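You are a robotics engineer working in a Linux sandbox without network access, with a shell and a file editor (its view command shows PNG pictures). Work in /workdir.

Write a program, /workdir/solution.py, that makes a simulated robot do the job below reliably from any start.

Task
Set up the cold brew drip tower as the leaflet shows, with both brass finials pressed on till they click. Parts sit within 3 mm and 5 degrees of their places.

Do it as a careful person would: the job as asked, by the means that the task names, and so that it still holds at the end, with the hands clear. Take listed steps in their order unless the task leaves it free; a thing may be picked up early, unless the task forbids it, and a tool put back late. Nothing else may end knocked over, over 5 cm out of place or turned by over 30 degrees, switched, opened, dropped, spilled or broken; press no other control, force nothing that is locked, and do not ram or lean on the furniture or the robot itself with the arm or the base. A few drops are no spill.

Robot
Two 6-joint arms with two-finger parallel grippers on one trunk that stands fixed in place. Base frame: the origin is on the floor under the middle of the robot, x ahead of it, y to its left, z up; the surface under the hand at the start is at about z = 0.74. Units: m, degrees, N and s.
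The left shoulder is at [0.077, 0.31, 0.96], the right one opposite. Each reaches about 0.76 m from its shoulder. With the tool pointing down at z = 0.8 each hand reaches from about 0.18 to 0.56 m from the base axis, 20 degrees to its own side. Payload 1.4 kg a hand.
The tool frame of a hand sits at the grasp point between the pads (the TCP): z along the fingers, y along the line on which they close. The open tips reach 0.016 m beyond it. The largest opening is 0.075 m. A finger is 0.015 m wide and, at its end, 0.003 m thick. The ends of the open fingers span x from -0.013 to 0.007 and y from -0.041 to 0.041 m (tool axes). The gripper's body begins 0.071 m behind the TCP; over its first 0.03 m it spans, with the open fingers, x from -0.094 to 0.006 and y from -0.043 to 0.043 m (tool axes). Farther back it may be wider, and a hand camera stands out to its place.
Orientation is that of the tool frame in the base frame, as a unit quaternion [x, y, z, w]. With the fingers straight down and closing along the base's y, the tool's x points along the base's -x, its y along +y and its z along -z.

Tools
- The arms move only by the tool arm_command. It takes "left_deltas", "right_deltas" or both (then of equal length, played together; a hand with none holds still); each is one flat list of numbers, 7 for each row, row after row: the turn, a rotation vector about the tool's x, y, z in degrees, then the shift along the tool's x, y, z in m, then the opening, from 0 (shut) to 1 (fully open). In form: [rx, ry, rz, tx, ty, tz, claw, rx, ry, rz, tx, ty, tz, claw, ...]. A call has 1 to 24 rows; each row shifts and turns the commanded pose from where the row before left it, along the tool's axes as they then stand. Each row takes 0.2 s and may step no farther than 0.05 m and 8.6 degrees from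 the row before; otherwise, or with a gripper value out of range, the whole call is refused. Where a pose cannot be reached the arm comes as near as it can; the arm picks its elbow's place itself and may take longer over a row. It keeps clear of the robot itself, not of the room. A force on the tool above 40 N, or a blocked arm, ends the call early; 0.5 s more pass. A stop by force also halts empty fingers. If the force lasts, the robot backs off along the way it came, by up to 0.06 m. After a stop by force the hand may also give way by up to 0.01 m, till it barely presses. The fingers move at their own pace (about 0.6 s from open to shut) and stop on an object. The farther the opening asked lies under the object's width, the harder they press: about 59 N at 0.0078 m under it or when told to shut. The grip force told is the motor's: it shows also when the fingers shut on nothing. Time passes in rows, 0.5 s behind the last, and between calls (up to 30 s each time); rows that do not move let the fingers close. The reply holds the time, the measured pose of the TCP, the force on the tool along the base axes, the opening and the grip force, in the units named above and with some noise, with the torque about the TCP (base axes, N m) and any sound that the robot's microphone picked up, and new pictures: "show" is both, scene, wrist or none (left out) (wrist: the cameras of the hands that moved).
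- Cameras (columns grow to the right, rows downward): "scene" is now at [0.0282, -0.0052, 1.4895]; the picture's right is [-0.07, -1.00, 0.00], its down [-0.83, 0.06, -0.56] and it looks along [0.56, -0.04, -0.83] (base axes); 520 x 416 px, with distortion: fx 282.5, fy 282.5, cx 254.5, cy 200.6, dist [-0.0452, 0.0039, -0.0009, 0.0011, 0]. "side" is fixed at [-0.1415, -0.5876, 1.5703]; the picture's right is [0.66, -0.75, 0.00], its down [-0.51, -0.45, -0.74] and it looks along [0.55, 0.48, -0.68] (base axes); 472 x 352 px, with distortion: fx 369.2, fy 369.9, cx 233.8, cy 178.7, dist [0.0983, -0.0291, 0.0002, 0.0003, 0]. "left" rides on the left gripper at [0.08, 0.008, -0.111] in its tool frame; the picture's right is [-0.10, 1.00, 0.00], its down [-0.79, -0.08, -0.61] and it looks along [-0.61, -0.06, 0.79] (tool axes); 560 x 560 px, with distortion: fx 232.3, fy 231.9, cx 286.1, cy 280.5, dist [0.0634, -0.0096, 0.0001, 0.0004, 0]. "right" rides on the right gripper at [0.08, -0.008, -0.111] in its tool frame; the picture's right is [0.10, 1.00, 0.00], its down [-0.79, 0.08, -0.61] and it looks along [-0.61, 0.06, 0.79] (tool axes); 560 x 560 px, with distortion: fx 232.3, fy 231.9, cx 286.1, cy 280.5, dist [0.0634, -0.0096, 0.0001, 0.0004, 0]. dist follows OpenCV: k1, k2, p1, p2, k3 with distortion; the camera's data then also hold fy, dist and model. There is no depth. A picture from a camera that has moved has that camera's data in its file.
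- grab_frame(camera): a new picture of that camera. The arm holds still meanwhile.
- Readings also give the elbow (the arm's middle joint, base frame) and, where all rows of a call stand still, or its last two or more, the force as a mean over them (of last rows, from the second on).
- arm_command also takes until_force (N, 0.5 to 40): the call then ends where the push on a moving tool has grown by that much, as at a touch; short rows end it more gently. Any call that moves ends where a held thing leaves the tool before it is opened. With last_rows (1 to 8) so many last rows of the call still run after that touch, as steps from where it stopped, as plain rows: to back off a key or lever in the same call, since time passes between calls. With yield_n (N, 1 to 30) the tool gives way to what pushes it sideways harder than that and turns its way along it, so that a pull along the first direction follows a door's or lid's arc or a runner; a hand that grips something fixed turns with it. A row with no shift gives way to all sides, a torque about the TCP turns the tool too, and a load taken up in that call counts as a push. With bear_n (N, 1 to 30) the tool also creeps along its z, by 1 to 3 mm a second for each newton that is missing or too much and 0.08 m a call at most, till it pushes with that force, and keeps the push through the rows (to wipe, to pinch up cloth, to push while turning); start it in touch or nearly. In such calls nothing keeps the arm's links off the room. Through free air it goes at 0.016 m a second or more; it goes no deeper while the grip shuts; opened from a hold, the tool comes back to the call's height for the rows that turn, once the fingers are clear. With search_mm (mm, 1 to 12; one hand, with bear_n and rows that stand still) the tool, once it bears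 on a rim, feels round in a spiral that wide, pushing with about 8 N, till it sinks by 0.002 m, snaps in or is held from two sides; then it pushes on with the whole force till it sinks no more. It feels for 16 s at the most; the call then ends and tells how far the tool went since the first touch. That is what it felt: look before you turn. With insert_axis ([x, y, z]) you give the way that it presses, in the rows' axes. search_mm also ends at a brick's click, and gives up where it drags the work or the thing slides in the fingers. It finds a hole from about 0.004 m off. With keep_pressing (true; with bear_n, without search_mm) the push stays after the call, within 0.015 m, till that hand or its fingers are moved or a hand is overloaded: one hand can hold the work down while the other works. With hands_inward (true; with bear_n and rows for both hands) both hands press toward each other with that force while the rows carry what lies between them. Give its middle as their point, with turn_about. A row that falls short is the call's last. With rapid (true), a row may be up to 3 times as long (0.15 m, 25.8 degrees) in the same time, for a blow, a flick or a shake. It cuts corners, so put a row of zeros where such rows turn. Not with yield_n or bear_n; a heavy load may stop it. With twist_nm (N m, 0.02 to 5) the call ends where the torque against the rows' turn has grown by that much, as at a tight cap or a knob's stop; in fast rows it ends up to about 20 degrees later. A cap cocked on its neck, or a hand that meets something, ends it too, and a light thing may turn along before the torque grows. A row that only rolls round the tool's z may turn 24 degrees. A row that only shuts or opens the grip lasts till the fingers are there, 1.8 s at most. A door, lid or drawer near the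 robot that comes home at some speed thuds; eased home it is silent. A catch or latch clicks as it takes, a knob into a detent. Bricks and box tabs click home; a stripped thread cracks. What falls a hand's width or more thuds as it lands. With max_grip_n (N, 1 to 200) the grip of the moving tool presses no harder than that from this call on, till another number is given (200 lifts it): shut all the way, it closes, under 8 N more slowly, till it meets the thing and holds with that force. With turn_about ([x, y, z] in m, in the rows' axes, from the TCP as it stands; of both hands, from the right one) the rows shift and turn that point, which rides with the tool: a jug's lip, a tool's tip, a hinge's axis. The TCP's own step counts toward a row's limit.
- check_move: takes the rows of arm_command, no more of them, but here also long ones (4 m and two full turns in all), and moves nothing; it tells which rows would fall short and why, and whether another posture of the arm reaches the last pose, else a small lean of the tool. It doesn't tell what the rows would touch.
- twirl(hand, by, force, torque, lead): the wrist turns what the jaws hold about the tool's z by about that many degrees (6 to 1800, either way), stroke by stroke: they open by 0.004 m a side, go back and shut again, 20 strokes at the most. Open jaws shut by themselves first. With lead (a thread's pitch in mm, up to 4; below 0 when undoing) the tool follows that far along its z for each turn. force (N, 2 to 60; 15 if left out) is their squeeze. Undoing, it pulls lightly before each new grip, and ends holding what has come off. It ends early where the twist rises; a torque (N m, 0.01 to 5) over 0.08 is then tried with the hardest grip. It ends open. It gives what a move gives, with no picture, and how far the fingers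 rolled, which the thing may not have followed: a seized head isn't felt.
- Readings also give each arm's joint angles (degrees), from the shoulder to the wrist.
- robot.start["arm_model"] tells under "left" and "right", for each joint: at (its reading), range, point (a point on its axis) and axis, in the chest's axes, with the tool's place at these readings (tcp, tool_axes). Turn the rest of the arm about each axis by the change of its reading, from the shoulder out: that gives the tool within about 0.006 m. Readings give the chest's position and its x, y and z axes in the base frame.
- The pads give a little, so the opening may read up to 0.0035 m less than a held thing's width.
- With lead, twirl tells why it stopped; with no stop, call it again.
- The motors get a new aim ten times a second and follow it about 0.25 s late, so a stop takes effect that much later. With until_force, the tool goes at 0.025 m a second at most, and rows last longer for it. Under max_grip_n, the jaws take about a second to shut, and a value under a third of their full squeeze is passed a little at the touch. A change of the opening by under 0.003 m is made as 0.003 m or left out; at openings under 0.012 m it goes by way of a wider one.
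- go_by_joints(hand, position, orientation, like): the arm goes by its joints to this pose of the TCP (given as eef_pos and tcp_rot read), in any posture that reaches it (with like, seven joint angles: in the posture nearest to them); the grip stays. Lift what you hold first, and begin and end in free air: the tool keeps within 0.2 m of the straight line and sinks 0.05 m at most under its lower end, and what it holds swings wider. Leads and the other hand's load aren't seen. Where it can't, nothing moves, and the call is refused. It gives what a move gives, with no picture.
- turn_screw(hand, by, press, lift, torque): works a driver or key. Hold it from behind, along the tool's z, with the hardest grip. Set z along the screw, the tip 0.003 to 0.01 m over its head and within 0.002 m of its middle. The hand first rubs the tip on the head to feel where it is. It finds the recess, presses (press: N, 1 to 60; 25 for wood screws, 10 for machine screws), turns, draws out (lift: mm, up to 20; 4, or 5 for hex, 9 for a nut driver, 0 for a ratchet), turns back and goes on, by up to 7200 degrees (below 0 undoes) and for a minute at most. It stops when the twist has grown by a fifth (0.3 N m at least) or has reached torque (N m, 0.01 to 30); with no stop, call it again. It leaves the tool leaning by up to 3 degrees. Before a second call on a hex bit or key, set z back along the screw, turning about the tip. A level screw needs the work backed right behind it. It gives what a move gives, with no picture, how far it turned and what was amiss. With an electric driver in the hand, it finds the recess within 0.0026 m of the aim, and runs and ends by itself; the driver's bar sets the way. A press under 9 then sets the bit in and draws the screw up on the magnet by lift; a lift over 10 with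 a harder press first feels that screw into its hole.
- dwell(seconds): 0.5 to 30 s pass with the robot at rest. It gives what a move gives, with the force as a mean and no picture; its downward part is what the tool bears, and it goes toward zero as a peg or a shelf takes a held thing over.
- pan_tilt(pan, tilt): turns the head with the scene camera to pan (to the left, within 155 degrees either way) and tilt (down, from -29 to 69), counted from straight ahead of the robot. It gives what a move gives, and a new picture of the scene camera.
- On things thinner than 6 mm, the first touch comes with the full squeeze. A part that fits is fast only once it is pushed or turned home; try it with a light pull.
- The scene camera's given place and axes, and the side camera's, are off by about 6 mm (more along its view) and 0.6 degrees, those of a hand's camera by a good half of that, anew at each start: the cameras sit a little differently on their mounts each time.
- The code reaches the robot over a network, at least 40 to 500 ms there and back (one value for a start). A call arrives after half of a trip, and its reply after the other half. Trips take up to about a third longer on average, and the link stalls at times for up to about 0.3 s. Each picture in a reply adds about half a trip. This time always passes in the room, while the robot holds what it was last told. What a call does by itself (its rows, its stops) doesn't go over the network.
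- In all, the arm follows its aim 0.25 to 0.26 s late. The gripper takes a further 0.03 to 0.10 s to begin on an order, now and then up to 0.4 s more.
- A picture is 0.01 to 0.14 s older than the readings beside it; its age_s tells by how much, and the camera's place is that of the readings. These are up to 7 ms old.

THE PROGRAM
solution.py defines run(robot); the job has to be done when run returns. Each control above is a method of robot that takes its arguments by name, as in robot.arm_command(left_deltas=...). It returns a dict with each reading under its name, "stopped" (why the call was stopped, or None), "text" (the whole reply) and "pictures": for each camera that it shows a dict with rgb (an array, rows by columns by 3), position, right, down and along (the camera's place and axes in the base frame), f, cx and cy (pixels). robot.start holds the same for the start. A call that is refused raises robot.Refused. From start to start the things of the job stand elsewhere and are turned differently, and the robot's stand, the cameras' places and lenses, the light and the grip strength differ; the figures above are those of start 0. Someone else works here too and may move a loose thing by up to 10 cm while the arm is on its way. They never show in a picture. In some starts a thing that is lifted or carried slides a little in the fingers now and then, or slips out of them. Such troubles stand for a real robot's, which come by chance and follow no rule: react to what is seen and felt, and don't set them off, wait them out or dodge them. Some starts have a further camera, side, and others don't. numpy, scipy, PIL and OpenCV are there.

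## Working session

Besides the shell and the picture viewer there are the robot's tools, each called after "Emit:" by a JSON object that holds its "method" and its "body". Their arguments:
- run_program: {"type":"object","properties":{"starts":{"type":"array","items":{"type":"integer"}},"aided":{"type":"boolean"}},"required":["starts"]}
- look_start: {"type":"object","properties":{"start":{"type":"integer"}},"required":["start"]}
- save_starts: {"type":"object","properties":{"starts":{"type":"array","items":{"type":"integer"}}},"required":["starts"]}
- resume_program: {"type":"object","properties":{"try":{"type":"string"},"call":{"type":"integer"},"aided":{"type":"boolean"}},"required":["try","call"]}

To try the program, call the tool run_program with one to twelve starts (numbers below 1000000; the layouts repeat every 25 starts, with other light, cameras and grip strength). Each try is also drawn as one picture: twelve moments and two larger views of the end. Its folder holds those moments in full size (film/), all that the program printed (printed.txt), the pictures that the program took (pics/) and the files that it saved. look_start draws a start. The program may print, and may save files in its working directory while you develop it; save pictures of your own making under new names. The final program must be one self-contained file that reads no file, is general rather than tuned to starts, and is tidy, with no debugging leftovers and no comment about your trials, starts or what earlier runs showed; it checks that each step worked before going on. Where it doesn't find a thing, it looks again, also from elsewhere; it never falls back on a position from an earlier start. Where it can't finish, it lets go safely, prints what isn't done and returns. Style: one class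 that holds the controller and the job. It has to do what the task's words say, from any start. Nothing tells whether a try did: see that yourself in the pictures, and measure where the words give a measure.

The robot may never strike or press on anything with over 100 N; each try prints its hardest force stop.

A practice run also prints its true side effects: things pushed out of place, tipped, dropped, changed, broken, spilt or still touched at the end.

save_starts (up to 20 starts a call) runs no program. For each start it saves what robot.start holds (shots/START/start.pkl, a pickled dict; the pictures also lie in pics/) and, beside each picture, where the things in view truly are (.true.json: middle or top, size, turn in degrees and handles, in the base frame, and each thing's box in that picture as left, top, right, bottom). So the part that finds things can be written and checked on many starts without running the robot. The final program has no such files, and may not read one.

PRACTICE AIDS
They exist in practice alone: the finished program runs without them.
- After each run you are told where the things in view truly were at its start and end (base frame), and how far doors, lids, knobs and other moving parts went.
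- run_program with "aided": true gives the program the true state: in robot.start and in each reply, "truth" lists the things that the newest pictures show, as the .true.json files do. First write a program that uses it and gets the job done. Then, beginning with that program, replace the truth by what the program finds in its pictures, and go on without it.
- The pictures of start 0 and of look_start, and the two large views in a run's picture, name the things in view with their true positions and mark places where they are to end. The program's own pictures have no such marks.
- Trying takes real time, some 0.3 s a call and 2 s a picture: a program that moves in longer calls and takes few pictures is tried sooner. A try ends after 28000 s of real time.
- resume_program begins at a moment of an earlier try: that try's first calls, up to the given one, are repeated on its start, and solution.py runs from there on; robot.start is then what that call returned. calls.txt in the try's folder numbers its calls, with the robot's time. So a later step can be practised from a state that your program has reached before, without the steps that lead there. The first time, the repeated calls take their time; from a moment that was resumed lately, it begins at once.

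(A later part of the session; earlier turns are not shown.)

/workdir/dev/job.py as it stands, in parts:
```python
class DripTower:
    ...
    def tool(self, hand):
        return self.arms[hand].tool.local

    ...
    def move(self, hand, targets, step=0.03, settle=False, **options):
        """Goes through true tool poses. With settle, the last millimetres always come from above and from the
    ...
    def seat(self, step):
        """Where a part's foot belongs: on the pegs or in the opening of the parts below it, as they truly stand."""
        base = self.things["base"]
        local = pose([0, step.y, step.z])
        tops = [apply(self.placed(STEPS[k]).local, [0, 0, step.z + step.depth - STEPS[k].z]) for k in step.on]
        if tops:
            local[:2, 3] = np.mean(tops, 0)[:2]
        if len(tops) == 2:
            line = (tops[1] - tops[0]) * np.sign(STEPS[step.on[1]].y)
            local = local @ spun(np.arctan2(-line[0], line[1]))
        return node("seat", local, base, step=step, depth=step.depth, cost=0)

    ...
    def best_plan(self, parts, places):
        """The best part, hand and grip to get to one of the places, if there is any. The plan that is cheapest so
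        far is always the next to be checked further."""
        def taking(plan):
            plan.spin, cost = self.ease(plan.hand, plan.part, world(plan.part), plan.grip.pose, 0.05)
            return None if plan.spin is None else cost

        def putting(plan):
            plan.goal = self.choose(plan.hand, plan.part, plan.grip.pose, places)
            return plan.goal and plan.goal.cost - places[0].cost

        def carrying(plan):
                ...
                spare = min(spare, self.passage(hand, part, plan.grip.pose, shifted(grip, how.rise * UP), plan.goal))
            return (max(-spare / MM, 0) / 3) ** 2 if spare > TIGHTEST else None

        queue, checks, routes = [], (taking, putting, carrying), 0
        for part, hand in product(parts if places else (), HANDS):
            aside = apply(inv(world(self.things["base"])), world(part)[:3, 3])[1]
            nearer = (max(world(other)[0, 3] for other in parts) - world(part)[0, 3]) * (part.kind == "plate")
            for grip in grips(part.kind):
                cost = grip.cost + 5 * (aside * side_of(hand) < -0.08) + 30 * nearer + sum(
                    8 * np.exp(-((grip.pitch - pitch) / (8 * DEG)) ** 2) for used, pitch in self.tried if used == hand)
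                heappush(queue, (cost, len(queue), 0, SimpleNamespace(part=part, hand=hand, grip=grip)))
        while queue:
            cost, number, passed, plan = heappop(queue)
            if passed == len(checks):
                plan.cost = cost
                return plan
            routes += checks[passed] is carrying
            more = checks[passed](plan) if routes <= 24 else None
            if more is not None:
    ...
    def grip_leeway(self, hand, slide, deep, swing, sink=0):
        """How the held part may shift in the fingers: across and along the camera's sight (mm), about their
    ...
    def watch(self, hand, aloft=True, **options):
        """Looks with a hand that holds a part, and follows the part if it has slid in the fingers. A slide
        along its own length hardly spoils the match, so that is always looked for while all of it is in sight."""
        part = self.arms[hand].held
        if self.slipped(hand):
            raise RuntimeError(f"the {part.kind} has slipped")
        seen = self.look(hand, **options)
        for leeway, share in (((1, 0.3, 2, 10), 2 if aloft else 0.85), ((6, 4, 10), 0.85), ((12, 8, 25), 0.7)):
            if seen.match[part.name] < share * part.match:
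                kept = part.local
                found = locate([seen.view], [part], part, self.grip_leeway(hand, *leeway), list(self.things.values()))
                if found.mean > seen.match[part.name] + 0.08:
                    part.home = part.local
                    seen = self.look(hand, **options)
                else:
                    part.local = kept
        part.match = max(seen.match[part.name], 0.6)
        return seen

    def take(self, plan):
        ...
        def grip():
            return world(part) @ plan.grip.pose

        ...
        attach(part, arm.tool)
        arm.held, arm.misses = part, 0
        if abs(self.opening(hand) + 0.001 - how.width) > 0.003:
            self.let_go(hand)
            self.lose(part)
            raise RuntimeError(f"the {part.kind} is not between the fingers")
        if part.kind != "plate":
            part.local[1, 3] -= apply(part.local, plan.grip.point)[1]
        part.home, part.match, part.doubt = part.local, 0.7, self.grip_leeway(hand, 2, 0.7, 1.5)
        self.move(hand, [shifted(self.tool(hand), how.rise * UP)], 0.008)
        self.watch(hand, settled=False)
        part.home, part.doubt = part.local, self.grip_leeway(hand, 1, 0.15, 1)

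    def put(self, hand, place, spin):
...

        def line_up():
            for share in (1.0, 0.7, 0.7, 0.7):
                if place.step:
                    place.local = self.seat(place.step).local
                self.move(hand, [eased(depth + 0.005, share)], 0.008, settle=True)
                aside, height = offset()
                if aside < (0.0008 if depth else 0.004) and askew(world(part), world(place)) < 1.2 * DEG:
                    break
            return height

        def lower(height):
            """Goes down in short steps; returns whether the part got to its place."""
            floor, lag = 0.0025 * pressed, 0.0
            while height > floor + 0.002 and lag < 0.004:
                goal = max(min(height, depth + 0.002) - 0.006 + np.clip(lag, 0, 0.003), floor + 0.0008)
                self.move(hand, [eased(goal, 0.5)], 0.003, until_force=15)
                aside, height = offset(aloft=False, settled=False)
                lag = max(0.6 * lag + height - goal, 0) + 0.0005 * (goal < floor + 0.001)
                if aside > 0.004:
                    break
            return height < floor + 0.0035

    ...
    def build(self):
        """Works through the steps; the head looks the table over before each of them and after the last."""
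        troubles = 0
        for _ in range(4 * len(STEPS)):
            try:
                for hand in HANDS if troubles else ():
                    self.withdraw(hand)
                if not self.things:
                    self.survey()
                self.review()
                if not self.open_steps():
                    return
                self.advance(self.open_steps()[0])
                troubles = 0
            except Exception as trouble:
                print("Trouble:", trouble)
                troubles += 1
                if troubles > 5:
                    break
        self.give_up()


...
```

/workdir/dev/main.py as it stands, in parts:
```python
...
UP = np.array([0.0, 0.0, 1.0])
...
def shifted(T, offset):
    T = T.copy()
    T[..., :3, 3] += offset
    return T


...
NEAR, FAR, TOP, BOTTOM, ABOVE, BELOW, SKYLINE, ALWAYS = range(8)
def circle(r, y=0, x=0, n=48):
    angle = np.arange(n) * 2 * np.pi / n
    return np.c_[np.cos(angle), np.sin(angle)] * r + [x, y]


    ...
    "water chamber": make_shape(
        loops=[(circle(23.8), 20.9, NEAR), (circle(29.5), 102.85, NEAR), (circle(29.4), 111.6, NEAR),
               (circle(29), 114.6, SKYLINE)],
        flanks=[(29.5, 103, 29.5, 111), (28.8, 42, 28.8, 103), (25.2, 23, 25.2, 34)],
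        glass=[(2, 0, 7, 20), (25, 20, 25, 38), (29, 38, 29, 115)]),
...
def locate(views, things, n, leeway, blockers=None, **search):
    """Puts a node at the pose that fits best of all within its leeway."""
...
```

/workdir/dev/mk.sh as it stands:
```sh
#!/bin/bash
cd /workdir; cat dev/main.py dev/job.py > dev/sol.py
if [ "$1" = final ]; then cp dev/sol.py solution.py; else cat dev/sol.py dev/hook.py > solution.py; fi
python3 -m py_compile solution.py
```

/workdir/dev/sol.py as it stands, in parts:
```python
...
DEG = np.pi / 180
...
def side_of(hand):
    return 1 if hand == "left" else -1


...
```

```bash
cd /workdir; cp dev/job.py dev/job_024.py; cp dev/main.py dev/main_024.py; cat dev/t_slide.py | head -40; cat dev/t_lower.py | head -60; cat /tmp/variants.py; cat dev/hook.py
```

```text
import sys; sys.path.insert(0,'/workdir/dev')
from lg import *
out=[]
for run in [r.split('/')[-1] for a in sys.argv[1:] for r in sorted(glob.glob(f'/workdir/runs/{a}*'))]:
    try: L=load(run)
    except FileNotFoundError: continue
    K=looks(L); prev=None
    for n,l in K.items():
        p=l['part']; h=l['hand']
        if p in l['after'] and l['after'][p][0]==h:
            if prev and prev[0]==p and prev[2]==n-1 and not np.allclose(prev[1],l['before'][p][1],atol=1e-6):
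                e=log6(inv(prev[1])@l['after'][p][1]); tr=[t for t in l['truth'] or [] if p.split()[0].replace('long','long pillar') in t['name']]
                N=scene(l['after']); c=middle(N[p]); P=scene(K[n-1]['after']); c0=middle(P[p])
                b=[t for t in l['truth'] or [] if t['name']=='drip tower base']; s=''
                if tr:
                    t=min(tr,key=lambda t:np.linalg.norm(t['centre']-c))
                    s=f"z err before {(c0[2]-t['centre'][2])/MM:.0f} after {(c[2]-t['centre'][2])/MM:.0f} tilt before {tilt_of(world(P[p]))/DEG:.0f} after {tilt_of(world(N[p]))/DEG:.0f} true {t['tilt']}"
                print(run,n,p,'match %.2f/%d -> %.2f/%d'%(prev[3],prev[4],l['match'][p],l['count'][p]),'moved %.1f mm %.1f deg'%(np.linalg.norm(e[:3])/MM,np.linalg.norm(e[3:])/DEG),s)
            prev=p,l['after'][p][1],n,l['match'].get(p,0),l['count'].get(p,0)
        else: prev=None
import sys; sys.path.insert(0,'/workdir/dev')
from lg import *
KINDS = {'long pillar':'long pillar','short pillar':'short pillar','holder plate':'plate','small carafe':'carafe','grounds chamber':'grounds chamber','stem filter':'filter','water chamber':'water chamber','chamber lid':'lid','brass finial':'finial'}
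res={}
for run in [r.split('/')[-1] for a in sys.argv[1:] for r in sorted(glob.glob(f'/workdir/runs/{a}*'))]:
    L=load(run); C=calls(L); home=None
    for n,l in looks(L).items():
        p=l['part']; hand=l['hand']
        if not (p in l['after'] and l['after'][p][0]==hand): continue
        low='until_force' in C[n-1]['kw']
        if not low: home=l['after'][p][1]; continue
        kind=kind_of(p); row=[]
        for slide,swing in ((1,1),(0.5,0.3),(0.25,0.15)):
            N=scene(l['after']); v=make_view(pic(C,n),N[hand+' camera']); mask_own_gripper(v,l['opening']); things=[t for t in N.values() if t.shape is not None]
            part=N[p]; part.kind=kind; part.local=home.copy(); J=DripTower.__new__(DripTower); J.arms={hand:SimpleNamespace(held=part,camera=N[hand+' camera'],tool=N[hand])}
            loose=[(t,spread(0.3,0.1,0.1,0.2),t.local) for t in things if t is not part]+[(part,J.grip_leeway(hand,slide,0.15,swing),home),(N[hand],spread(2,2,0.4,0.4),N[hand].local)]
            r=fit([v],things,loose)
            base=world(N['base']); c=middle(part); tr=[t for t in l['truth'] if KINDS.get(t['name'])==kind]; tb=[t for t in l['truth'] if t['name']=='drip tower base']
            if not tr or not tb: break
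            t=min(tr,key=lambda t:np.linalg.norm(t['centre']-c))
            e=((c-base[:3,3])-(np.array(t['centre'])-tb[0]['centre']))[:2]/MM
            row.append([np.hypot(*e),abs(tilt_of(world(part))/DEG-t['tilt']),r.match[p]])
        if len(row)==3: res.setdefault(kind,[]).append(row)
for k,v in res.items():
    v=np.array(v); print(k,len(v),' | '.join('xy rms %.2f max %.1f tilt rms %.2f m %.3f'%(np.sqrt((v[:,i,0]**2).mean()),v[:,i,0].max(),np.sqrt((v[:,i,1]**2).mean()),v[:,i,2].mean()) for i in range(3)))
V={'grounds chamber':{'old':mk(G,[(24.8,2.6,NEAR)]),'inner':mk(G,[(22.9,3.5,NEAR)]),'both':mk(G,[(24.8,2.6,NEAR),(22.9,3.5,NEAR)]),'both+sh':mk(G,[(24.8,2.6,NEAR),(22.9,3.5,NEAR),(29.2,25.5,NEAR)]),
 'both+sh+far':mk(G,[(24.8,2.6,NEAR),(22.9,3.5,ABOVE),(29.2,25.5,NEAR)]),'in+sh+far':mk(G,[(22.9,3.5,ABOVE),(29.2,25.5,NEAR)])},
'carafe':{'old':mk(Cf,[(36.4,4.35,NEAR)]),'inner':mk(Cf,[(33.8,4.1,NEAR)]),'both':mk(Cf,[(36.4,4.35,NEAR),(33.8,4.1,NEAR)]),'both+far':mk(Cf,[(36.4,4.35,NEAR),(33.8,4.1,ABOVE)])},
'water chamber':{'old':mk(W),'disc':mk(W,[(5,19.7,ABOVE)]),'disc+cone':mk(W,[(5,19.7,ABOVE)],[(1.5,0,4,9)]),'disc+cone+tip':mk(W,[(5,19.7,ABOVE),(1.5,0,NEAR)],[(1.5,0,4,9)])}}


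# ---- dev logging (not part of the final program)
import pickle, time, traceback, copy, os
KINDS = {'drip tower base':'base','long pillar':'long pillar','short pillar':'short pillar','holder plate':'plate','small carafe':'carafe','grounds chamber':'grounds chamber','stem filter':'filter','water chamber':'water chamber','chamber lid':'lid','brass finial':'finial','tower glass tray':'glass tray','tower frame tray':'frame tray'}
LOG = []
_print = print
def print(*a, **k):
    _print(*a, **k)
    if a and a[0] == 'Trouble:' and type(a[1]) is not RuntimeError: _print('BUG', traceback.format_exc()[-700:])
def r1(v, k=1): return ' '.join(f'{x:.{k}f}' for x in np.ravel(v))
class Spy:
    def __init__(s, robot):
        s.r = robot; s.start = robot.start; s.Refused = robot.Refused; s.n = 0; s.truth = robot.start.get('truth'); s.pic = None; s.clock = 0
    def __getattr__(s, name):
        def call(**kw):
            rep = getattr(s.r, name)(**kw); s.n += 1
            if rep.get('pictures'): s.truth = rep.get('truth'); s.pic = list(rep['pictures'].values())[0]
            s.clock = rep.get('clock', s.clock)
            LOG.append(dict(type='call', n=s.n, name=name, kw=kw, rep={k: v for k, v in rep.items()}))
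            if name == 'arm_command':
                h = 'left' if 'left_deltas' in kw else 'right'
                extra = [l for l in rep['text'].split('\n') if not l.startswith(('left_', 'right_', 'clock', 'chest', 'head', 'left joints', 'right joints'))]
                opts = {k: v for k, v in kw.items() if 'deltas' not in k and k != 'insert_axis'}
                if extra or opts or rep['stopped'] or h + '_mean force' in rep:
                    print(f'  #{s.n} t{s.clock} {h} {opts} F {rep[h+"_force"]} open {rep[h+"_opening"]*1000:.1f} grip {rep[h+"_grip_force"]} stop {str(rep["stopped"])[:90]}', [e for e in extra if not e.startswith('stopped')])
            return rep
        return call
def true_foot(t):
    return np.array(t['centre'])
def snapshot(job):
    return {k: (t.parent.name if t.parent else None, t.local.copy()) for k, t in list(job.things.items()) + [(h, a.tool) for h, a in job.arms.items()] + [(h + ' camera', a.camera) for h, a in job.arms.items()]}
def wrap(name, fn):
    orig = getattr(DripTower, name)
    setattr(DripTower, name, lambda self, *a, **k: fn(orig, self, *a, **k))
def _look(orig, self, hand, *a, **k):
    before = snapshot(self); T0 = self.tool(hand).copy(); t0 = time.process_time()
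    res = orig(self, hand, *a, **k)
    spy = self.robot; part = getattr(self, '_part', None); s = ''
    if part is not None:
        s = f'{part.name} m {res.match.get(part.name,0):.2f}/{res.count.get(part.name,0)}'
        if part is self.arms[hand].held and part.name in before:
            d = part.local @ inv(before[part.name][1]); s += f' slid {r1(d[:3,3]/MM)} {r1(log6(d)[3:]/DEG)}'
        base = world(self.things['base']); T = inv(base) @ world(part)
        if abs(T[1, 3]) < 0.09 and part.name in self.things:
            s += f' at {r1(T[:3,3]/MM)} tilt {r1(T[:2,2]/DEG)}' + (f' yaw {heading_of(T)/DEG:.1f}' if part.kind == 'plate' else '')
            tr = [t for t in spy.truth or [] if KINDS.get(t['name']) == part.kind]; tb = [t for t in spy.truth or [] if t['name'] == 'drip tower base']
            if tr and tb:
                c = apply(world(part), part.shape.centre); t = min(tr, key=lambda t: np.linalg.norm(t['centre'] - c))
                v = (np.array(t['centre']) - tb[0]['centre']) @ base[:3, :3]
                s += f' | true mid {r1(v[:2]/MM,0)} foot {(t["foot_top_z"][0]-TABLE)/MM:.0f} tilt {t["tilt"]}'
    print(f' #{spy.n} look {hand[0]} scene {res.scene:.2f} dhand {r1((self.tool(hand)[:3,3]-T0[:3,3])/MM)} {s} cpu {time.process_time()-t0:.1f}')
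    LOG.append(dict(type='look', n=spy.n, hand=hand, before=before, after=snapshot(self), truth=spy.truth, opening=self.opening(hand), reading=self.reading(hand), match=res.match, count=res.count, part=part and part.name))
    return res
def _plan(orig, self, *a, **k):
    t0 = time.process_time(); p = orig(self, *a, **k); self._part = p.part
    az = lambda T: np.arctan2(-T[0, 1], T[1, 1]) / DEG
    print(f'PLAN #{self.robot.n} t{self.robot.clock} {p.part.name} {p.hand} pitch {p.grip.pitch/DEG:.0f} at {r1(p.grip.point/MM,0)} az {az(world(p.part)@p.spin@p.grip.pose):.0f}->{az(world(p.goal.place)@p.goal.spin@p.grip.pose):.0f} to {p.goal.place.name} cost {p.cost:.1f} cpu {time.process_time()-t0:.1f}')
    return p
def _review(orig, self):
    self.head.responses.clear()
    pickle.dump({k: v for k, v in self.__dict__.items() if k not in ('robot', 'state')}, open(f'state{self.robot.n}.pkl', 'wb'))
    self._base0 = np.r_[[t for t in self.robot.start['truth'] if t['name'] == 'drip tower base'][0]['centre'][:2], TABLE] if self.robot.start.get('truth') else 0
    print(f'REVIEW #{self.robot.n} lost {[p.name for p in self.lost]}')
    return orig(self)
def _gone(orig, self, now, *a):
    r = orig(self, now, *a)
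    LOG.append(dict(type='head', n=self.robot.n, snap=snapshot(self), camera=now.camera.local.copy(), truth=self.robot.truth))
    if r: print(f'GONE #{self.robot.n}', [t.name for t in r])
    return r
def _admit(orig, self, part, found):
    orig(self, part, found); T = world(part); c = apply(T, part.shape.centre)
    tr = [t for t in self.robot.truth or [] if KINDS.get(t['name']) == part.kind]
    t = min(tr, key=lambda t: np.linalg.norm(t['centre'] - c)) if tr else None
    print(f'FOUND #{self.robot.n} {part.name} at {r1(c/MM,0)} tilt {tilt_of(T)/DEG:.0f} top toward {np.arctan2(T[1,2],T[0,2])/DEG:.0f} worth {found.worth:.2f} seated {part.step is not None} | true {t and (t["centre"], t["tilt"], t["yaw"])} rel', t and r1((c - world(self.things['base'])[:3, 3] - t['centre'] + self._base0) / MM, 0))
def _put(orig, self, hand, place, spin):
    if place.step is None: print(f'REST #{self.robot.n} {r1(world(place)[:3,3]/MM,0)} tilt {tilt_of(world(place))/DEG:.0f} cost {place.cost}')
    part = self.arms[hand].held
    for item in list(SABOTAGE):
        if item['kind'] == part.kind:
            SABOTAGE.remove(item); T = self.tool(hand)
            goal = shifted(T, np.array(item['by']) * MM) @ pose(R=turn(np.array(item.get('turn', (0, 0, 0))) * DEG))
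            self.move(hand, [shifted(T, max(item['by'][2], 0) * MM * UP), goal], 0.02); self.set_fingers(hand, 0.075); self.robot.dwell(seconds=item.get('wait', 1)); self.move(hand, [shifted(self.tool(hand), item.get('up', 0.04) * UP)], 0.02); self.set_fingers(hand, 0, max_grip_n=200)
            print(f'DROPPED #{self.robot.n}', item); raise RuntimeError('test drop')
    return orig(self, hand, place, spin)
_search = search
def search(*a):
    t0 = time.process_time(); R = _search(*a); r = max(R, key=lambda r: r.worth, default=SimpleNamespace(worth=0, mean=0)); print(f'  search {len(a[2])} candidates worth {r.worth:.2f} mean {r.mean:.2f} cpu {time.process_time()-t0:.0f}', r1(r.local[:3, 3] / MM, 0) if r.worth else ''); return R
for _n in ('look', 'plan', 'review', 'gone', 'admit', 'put'): wrap(_n, globals()['_' + _n])
SABOTAGE = []
_run = run
def run(robot):
    spy = Spy(robot); LOG.append(dict(type='start', rep=robot.start))
    if os.path.exists('/workdir/dev/sabotage.py'):
        env = dict(start=robot.start); exec(open('/workdir/dev/sabotage.py').read(), env); SABOTAGE[:] = env['items']
    try:
        if robot.start.get('clock', 1) > 0.5:
            path, n = open('/workdir/dev/resume.txt').read().split(); spy.n = int(n)
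            job = DripTower.__new__(DripTower); job.__dict__.update(pickle.load(open(f'/workdir/runs/{path}/state{n}.pkl', 'rb')))
            job.robot = spy; job.state = spy.dwell(seconds=0.5)
            for t in list(job.things.values()) + job.parts: t.shape = SHAPES[t.kind]
            for t in job.parts: t.step = t.step and STEPS[STEPS.index(t.step)]
            job.build()
        else:
            _run(spy)
        print('END')
    except Exception as e:
        print('CRASH', traceback.format_exc()[-900:])
        spy.dwell(seconds=2); spy.grab_frame(camera='scene')
    finally:
        pickle.dump(LOG, open('log.pkl', 'wb'))
        print('cpu', round(time.process_time()), 'calls', spy.n); print(' ' * 2500)
```

```bash
cd /workdir; ls runs | tr '\n' ' '; echo; python3 dev/t_slide.py 020 021 022 024 2>&1 | cut -c1-200 | tail -40; cat dev/sumry.py | head -50
```

```text
003_start4 004_start0 005_start22 006_start22 007_start22 008_start22 009_start22 010_start22 011_start22 012_start0 012_start1 012_start2 012_start22 012_start3 013_start3 014_start3 015_start26 015_start27 015_start29 015_start33 015_start38 015_start40 015_start41 015_start42 016_start41 017_start41 018_start26 018_start42 019_start27 019_start40 020_start30 020_start31 020_start32 020_start34 020_start35 020_start36 020_start37 020_start39 020_start43 020_start44 020_start49 020_start66 021_start45 021_start46 021_start48 021_start57 022_start50 022_start51 022_start52 022_start53 022_start54 023_start82 024_start75 024_start76 024_start77 024_start78 024_start79 024_start80 024_start81 024_start83 024_start84 024_start85 024_start86 024_start87 
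020_start34 26 carafe 6 match 0.36/147 -> 0.65/147 moved 11.0 mm 4.7 deg z err before 6 after -5 tilt before 1 after 5 true 1
020_start34 53 long pillar 0 match 0.66/96 -> 0.76/96 moved 2.0 mm 3.5 deg z err before -0 after 1 tilt before 1 after 3 true 1
020_start35 406 water chamber 9 match 0.36/194 -> 0.58/194 moved 8.8 mm 0.6 deg z err before 6 after -2 tilt before 1 after 1 true 4
020_start43 258 short pillar 3 match 0.48/117 -> 0.87/148 moved 21.3 mm 0.2 deg z err before 22 after 1 tilt before 1 after 1 true 1
021_start45 59 long pillar 0 match 0.23/94 -> 0.56/124 moved 44.9 mm 39.0 deg z err before 54 after 51 tilt before 1 after 38 true 37
021_start48 95 long pillar 0 match 0.58/175 -> 0.92/173 moved 17.4 mm 0.2 deg z err before 17 after -1 tilt before 1 after 1 true 1
021_start48 211 grounds chamber 7 match 0.34/139 -> 0.73/180 moved 24.8 mm 0.4 deg z err before 24 after -1 tilt before 0 after 1 true 0
022_start50 153 long pillar 1 match 0.78/209 -> 0.86/207 moved 2.1 mm 1.3 deg z err before -1 after -1 tilt before 1 after 2 true 1
022_start51 455 short pillar 2 match 0.68/134 -> 0.80/138 moved 3.9 mm 1.6 deg z err before 1 after -0 tilt before 1 after 3 true 3
024_start78 174 grounds chamber 7 match 0.30/150 -> 0.82/185 moved 20.1 mm 0.6 deg z err before 19 after -1 tilt before 0 after 1 true 0
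024_start85 181 filter 8 match 0.27/120 -> 0.89/137 moved 25.8 mm 0.4 deg z err before 26 after 1 tilt before 0 after 0 true 0
024_start85 443 water chamber 9 match 0.28/180 -> 0.69/200 moved 13.1 mm 0.9 deg z err before 13 after 0 tilt before 0 after 1 true 1
024_start86 361 finial 11 match 0.71/20 -> 0.78/23 moved 1.6 mm 13.1 deg z err before -0 after 1 tilt before 0 after 13 true 1
import sys; sys.path.insert(0,'/workdir/dev')
from lg import *
def events(L):
    prev=None; out=[]
    for l in L:
        if l['type']=='look' and l['part'] in l['after'] and l['after'][l['part']][0] in HANDS:
            p=l['part']; T=l['after'][p][1]
            if prev and prev[0]==p:
                d=T@inv(prev[1]); e=log6(d)
                if np.linalg.norm(e[:3])>0.002 or np.linalg.norm(e[3:])>2*DEG: out.append(f"#{l['n']} {p} slid {e[:3]/MM} {e[3:]/DEG}")
            prev=p,T
        elif l['type']=='look': prev=None
    return out
for run in [r.split('/')[-1] for a in sys.argv[1:] for r in sorted(glob.glob(f'/workdir/runs/{a}*'))]:
    txt=[l for l in open(f'/workdir/runs/{run}/printed.txt').read().split('\n') if l.strip()]
    plans=[(i,l.split()) for i,l in enumerate(txt) if l.startswith('PLAN')]; s=''
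    for (i,w),(j,_) in zip(plans,plans[1:]+[(len(txt),0)]):
        h='L' if 'left' in w else 'R'; s+=f" {w[3][:2]}{h}{w[w.index('pitch')+1]}:{sum(' look ' in l for l in txt[i:j])}"
    print(run,s,'snaps',sum('snap' in l for l in txt))
    last=''
    for l in txt:
        if l.startswith('  #') or l.startswith(' #'): last=l.split()[0]
        if l.startswith('  search') or not l.startswith((' ','PLAN','REVIEW','END','cpu')): print('    ',last if l.startswith('Tr') else '',l[:200])
        elif 'out of reach' in l: print('    ',l[:30],l[l.index('out of reach'):][:140])
    try:
        for e in events(load(run))[:8]: print('     ',e)
    except FileNotFoundError: print('     no log')
```

```bash
cd /workdir; python3 - <<'E'
import re
p='dev/job.py'; s=open(p).read()
old='''        for leeway, share in (((1, 0.3, 2, 10), 2 if aloft else 0.85), ((6, 4, 10), 0.85), ((12, 8, 25), 0.7)):
            if seen.match[part.name] < share * part.match:
                kept = part.local
                found = locate([seen.view], [part], part, self.grip_leeway(hand, *leeway), list(self.things.values()))
                if found.mean > seen.match[part.name] + 0.08:
'''
new='''        for leeway, share, gain in (((1, 0.3, 1, 10), 2 if aloft else 0.85, 0.06), ((6, 4, 10), 0.8, 0.1),
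                                    ((12, 8, 25), 0.7, 0.14)):
            if seen.match[part.name] < share * part.match:
                kept = part.local
                found = locate([seen.view], [part], part, self.grip_leeway(hand, *leeway), list(self.things.values()))
                if found.mean > seen.match[part.name] + gain + 2 / max(found.count[part.name], 1):
'''
assert old in s; s=s.replace(old,new)
old='''        part.home, part.match, part.doubt = part.local, 0.7, self.grip_leeway(hand, 2, 0.7, 1.5)
        self.move(hand, [shifted(self.tool(hand), how.rise * UP)], 0.008)
        self.watch(hand, settled=False)
        part.home, part.doubt = part.local, self.grip_leeway(hand, 1, 0.15, 1)
'''
new='''        part.home, part.match, part.doubt = part.local, 0.7, self.grip_leeway(hand, 2, 0.7, 1.5)
        self.move(hand, [shifted(self.tool(hand), how.rise * UP)], 0.008)
        self.watch(hand, settled=False)
        part.home, part.doubt = part.local, self.grip_leeway(hand, 1, 0.15, 1)
'''
assert old in s
old='''        def line_up():
            for share in (1.0, 0.7, 0.7, 0.7):
'''
new='''        def line_up():
            part.doubt = self.grip_leeway(hand, 1, 0.15, 1)
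            for share in (1.0, 0.7, 0.7, 0.7):
'''
assert old in s; s=s.replace(old,new)
old='''            floor, lag = 0.0025 * pressed, 0.0
'''
new='''            floor, lag = 0.0025 * pressed, 0.0
            part.home, part.doubt = part.local, self.grip_leeway(hand, 0.5, 0.15, 0.3)
'''
assert old in s; s=s.replace(old,new)
old='''        """Where a part's foot belongs: on the pegs or in the opening of the parts below it, as they truly stand."""
'''
new='''        """Where a part's foot belongs: on the pegs or in the opening of the parts below it, as they truly stand.
        An opening has play enough to aim halfway back toward the tower's axis."""
'''
assert old in s; s=s.replace(old,new)
old='''            local[:2, 3] = np.mean(tops, 0)[:2]
'''
new='''            local[:2, 3] = np.mean(tops, 0)[:2] * (1 if step.y or len(tops) == 2 else 0.5)
'''
assert old in s; s=s.replace(old,new)
open(p,'w').write(s)
p='dev/main.py'; s=open(p).read()
old='''        loops=[(circle(23.8), 20.9, NEAR), (circle(29.5), 102.85, NEAR), (circle(29.4), 111.6, NEAR),
               (circle(29), 114.6, SKYLINE)],
'''
new='''        loops=[(circle(5), 19.7, ABOVE), (circle(23.8), 20.9, NEAR), (circle(29.5), 102.85, NEAR),
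               (circle(29.4), 111.6, NEAR), (circle(29), 114.6, SKYLINE)],
'''
assert old in s; s=s.replace(old,new)
open(p,'w').write(s)
E
python3 dev/sumry.py 024 | cut -c1-220 | grep '^024'; python3 dev/sumry.py 020 021 022| cut -c1-220 | grep '^02' | grep -o '^02[0-9]_start[0-9]*\|gr[LR][0-9]*:[0-9]*' | tr '\n' ' '
```

```text
024_start75  caR40:10 loL45:10 loL50:11 plL28:14 grR40:15 fiR40:21 shL45:11 shL45:12 plL28:12 fiR40:11 fiR30:12 waR50:10 liR40:12 snaps 2
024_start76  caR40:10 loL45:11 loL50:11 plL30:11 grR40:12 fiR40:21 shL50:12 shL45:11 plR22:11 fiR45:14 fiR45:13 waR50:11 liR40:12 snaps 2
024_start77  caR40:10 loL45:12 loL50:11 plL28:11 grR40:4 grR55:13 fiR45:18 shL45:12 shL45:12 plL35:12 fiL45:13 fiR45:11 waR55:17 liR55:10 snaps 2
024_start78  caR40:4 caR55:11 loL45:12 loL50:10 plL28:5 plL35:11 grR40:16 fiR40:19 shL50:12 shL45:13 plL35:12 fiR45:12 fiR40:13 waR50:11 liR40:12 snaps 2
024_start79  caR40:11 loL45:10 loL50:10 plL28:14 grR40:14 fiR45:19 shL45:10 shL45:11 plL28:12 fiL45:12 fiR45:12 waR55:11 liR55:12 snaps 2
024_start80  caR40:9 loL45:10 loL50:11 plL28:11 grR40:12 fiR40:19 shL45:12 shL45:10 plL28:12 fiR40:11 fiR35:15 waR50:11 liR40:9 snaps 2
024_start81  caR40:10 loL45:10 loL50:12 plL28:13 grR40:12 fiR45:18 shL45:13 shL45:11 plL28:11 fiL45:16 fiR45:12 waR55:11 liR55:10 snaps 2
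024_start83  caR40:10 loL50:10 loL50:12 plL30:13 grR40:12 fiR40:18 shL45:12 shL45:10 plL28:11 fiL45:13 fiR45:11 waR55:11 liR50:9 snaps 2
024_start84  caR40:9 loL45:12 loL50:11 plL28:12 grR40:13 fiR40:18 shL50:10 shL45:9 plL38:12 fiR45:14 fiR45:14 waR50:11 liR40:10 snaps 2
024_start85  caR40:10 loL45:10 loL50:11 plL28:13 grR40:15 fiR40:7 fiR25:6 fiR55:17 shL45:15 shL45:9 plL30:11 fiR40:15 fiR40:11 waR50:12 liR40:9 snaps 2
024_start86  caR40:9 loL45:11 loL50:10 plL28:14 grR40:14 fiR40:20 shL45:10 shL45:9 plR18:15 fiR40:14 fiR25:16 waR50:17 liR40:9 snaps 2
024_start87  caR40:12 loL45:12 loL50:11 plL28:12 grR40:12 fiR40:19 shL45:9 shL45:9 plL35:13 fiR45:13 fiR45:12 waR50:13 liR45:13 snaps 2
020_start30 grR40:12 020_start31 grR40:15 020_start32 020_start34 grR40:14 020_start35 grR40:13 020_start36 grR40:15 020_start37 grR40:12 020_start39 grR45:11 020_start43 grR40:12 020_start44 grR40:4 grR55:15 020_start49 grR40:12 020_start66 grR40:12 021_start45 021_start46 grR45:14 021_start48 grR40:13 021_start57 022_start50 grR40:13 022_start51 grR40:13 022_start52 grR40:13 022_start53 grR40:12 022_start54 grR40:13 
```

```bash
cd /workdir; python3 - <<'E'
p='dev/job.py'; s=open(p).read()
old='''                cost = grip.cost + 5 * (aside * side_of(hand) < -0.08) + 30 * nearer + sum(
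                    8 * np.exp(-((grip.pitch - pitch) / (8 * DEG)) ** 2) for used, pitch in self.tried if used == hand)
'''
new='''                stale = sum(np.exp(-((grip.pitch - pitch) / (8 * DEG)) ** 2) for used, pitch in self.tried[1:]
                            if used == hand)
                cost = grip.cost + 5 * (aside * side_of(hand) < -0.08) + 30 * nearer + 8 * stale
'''
assert old in s; s=s.replace(old,new)
old='''        far is always the next to be checked further."""
'''
new='''        far is always the next to be checked further; a grip that has failed more than once costs more."""
'''
assert old in s; s=s.replace(old,new)
s=s.replace("if troubles > 5:","if troubles > 6:")
open(p,'w').write(s)
E
dev/mk.sh; ls dev/sabotage.py
```

```text
ls: cannot access 'dev/sabotage.py': No such file or directory
```

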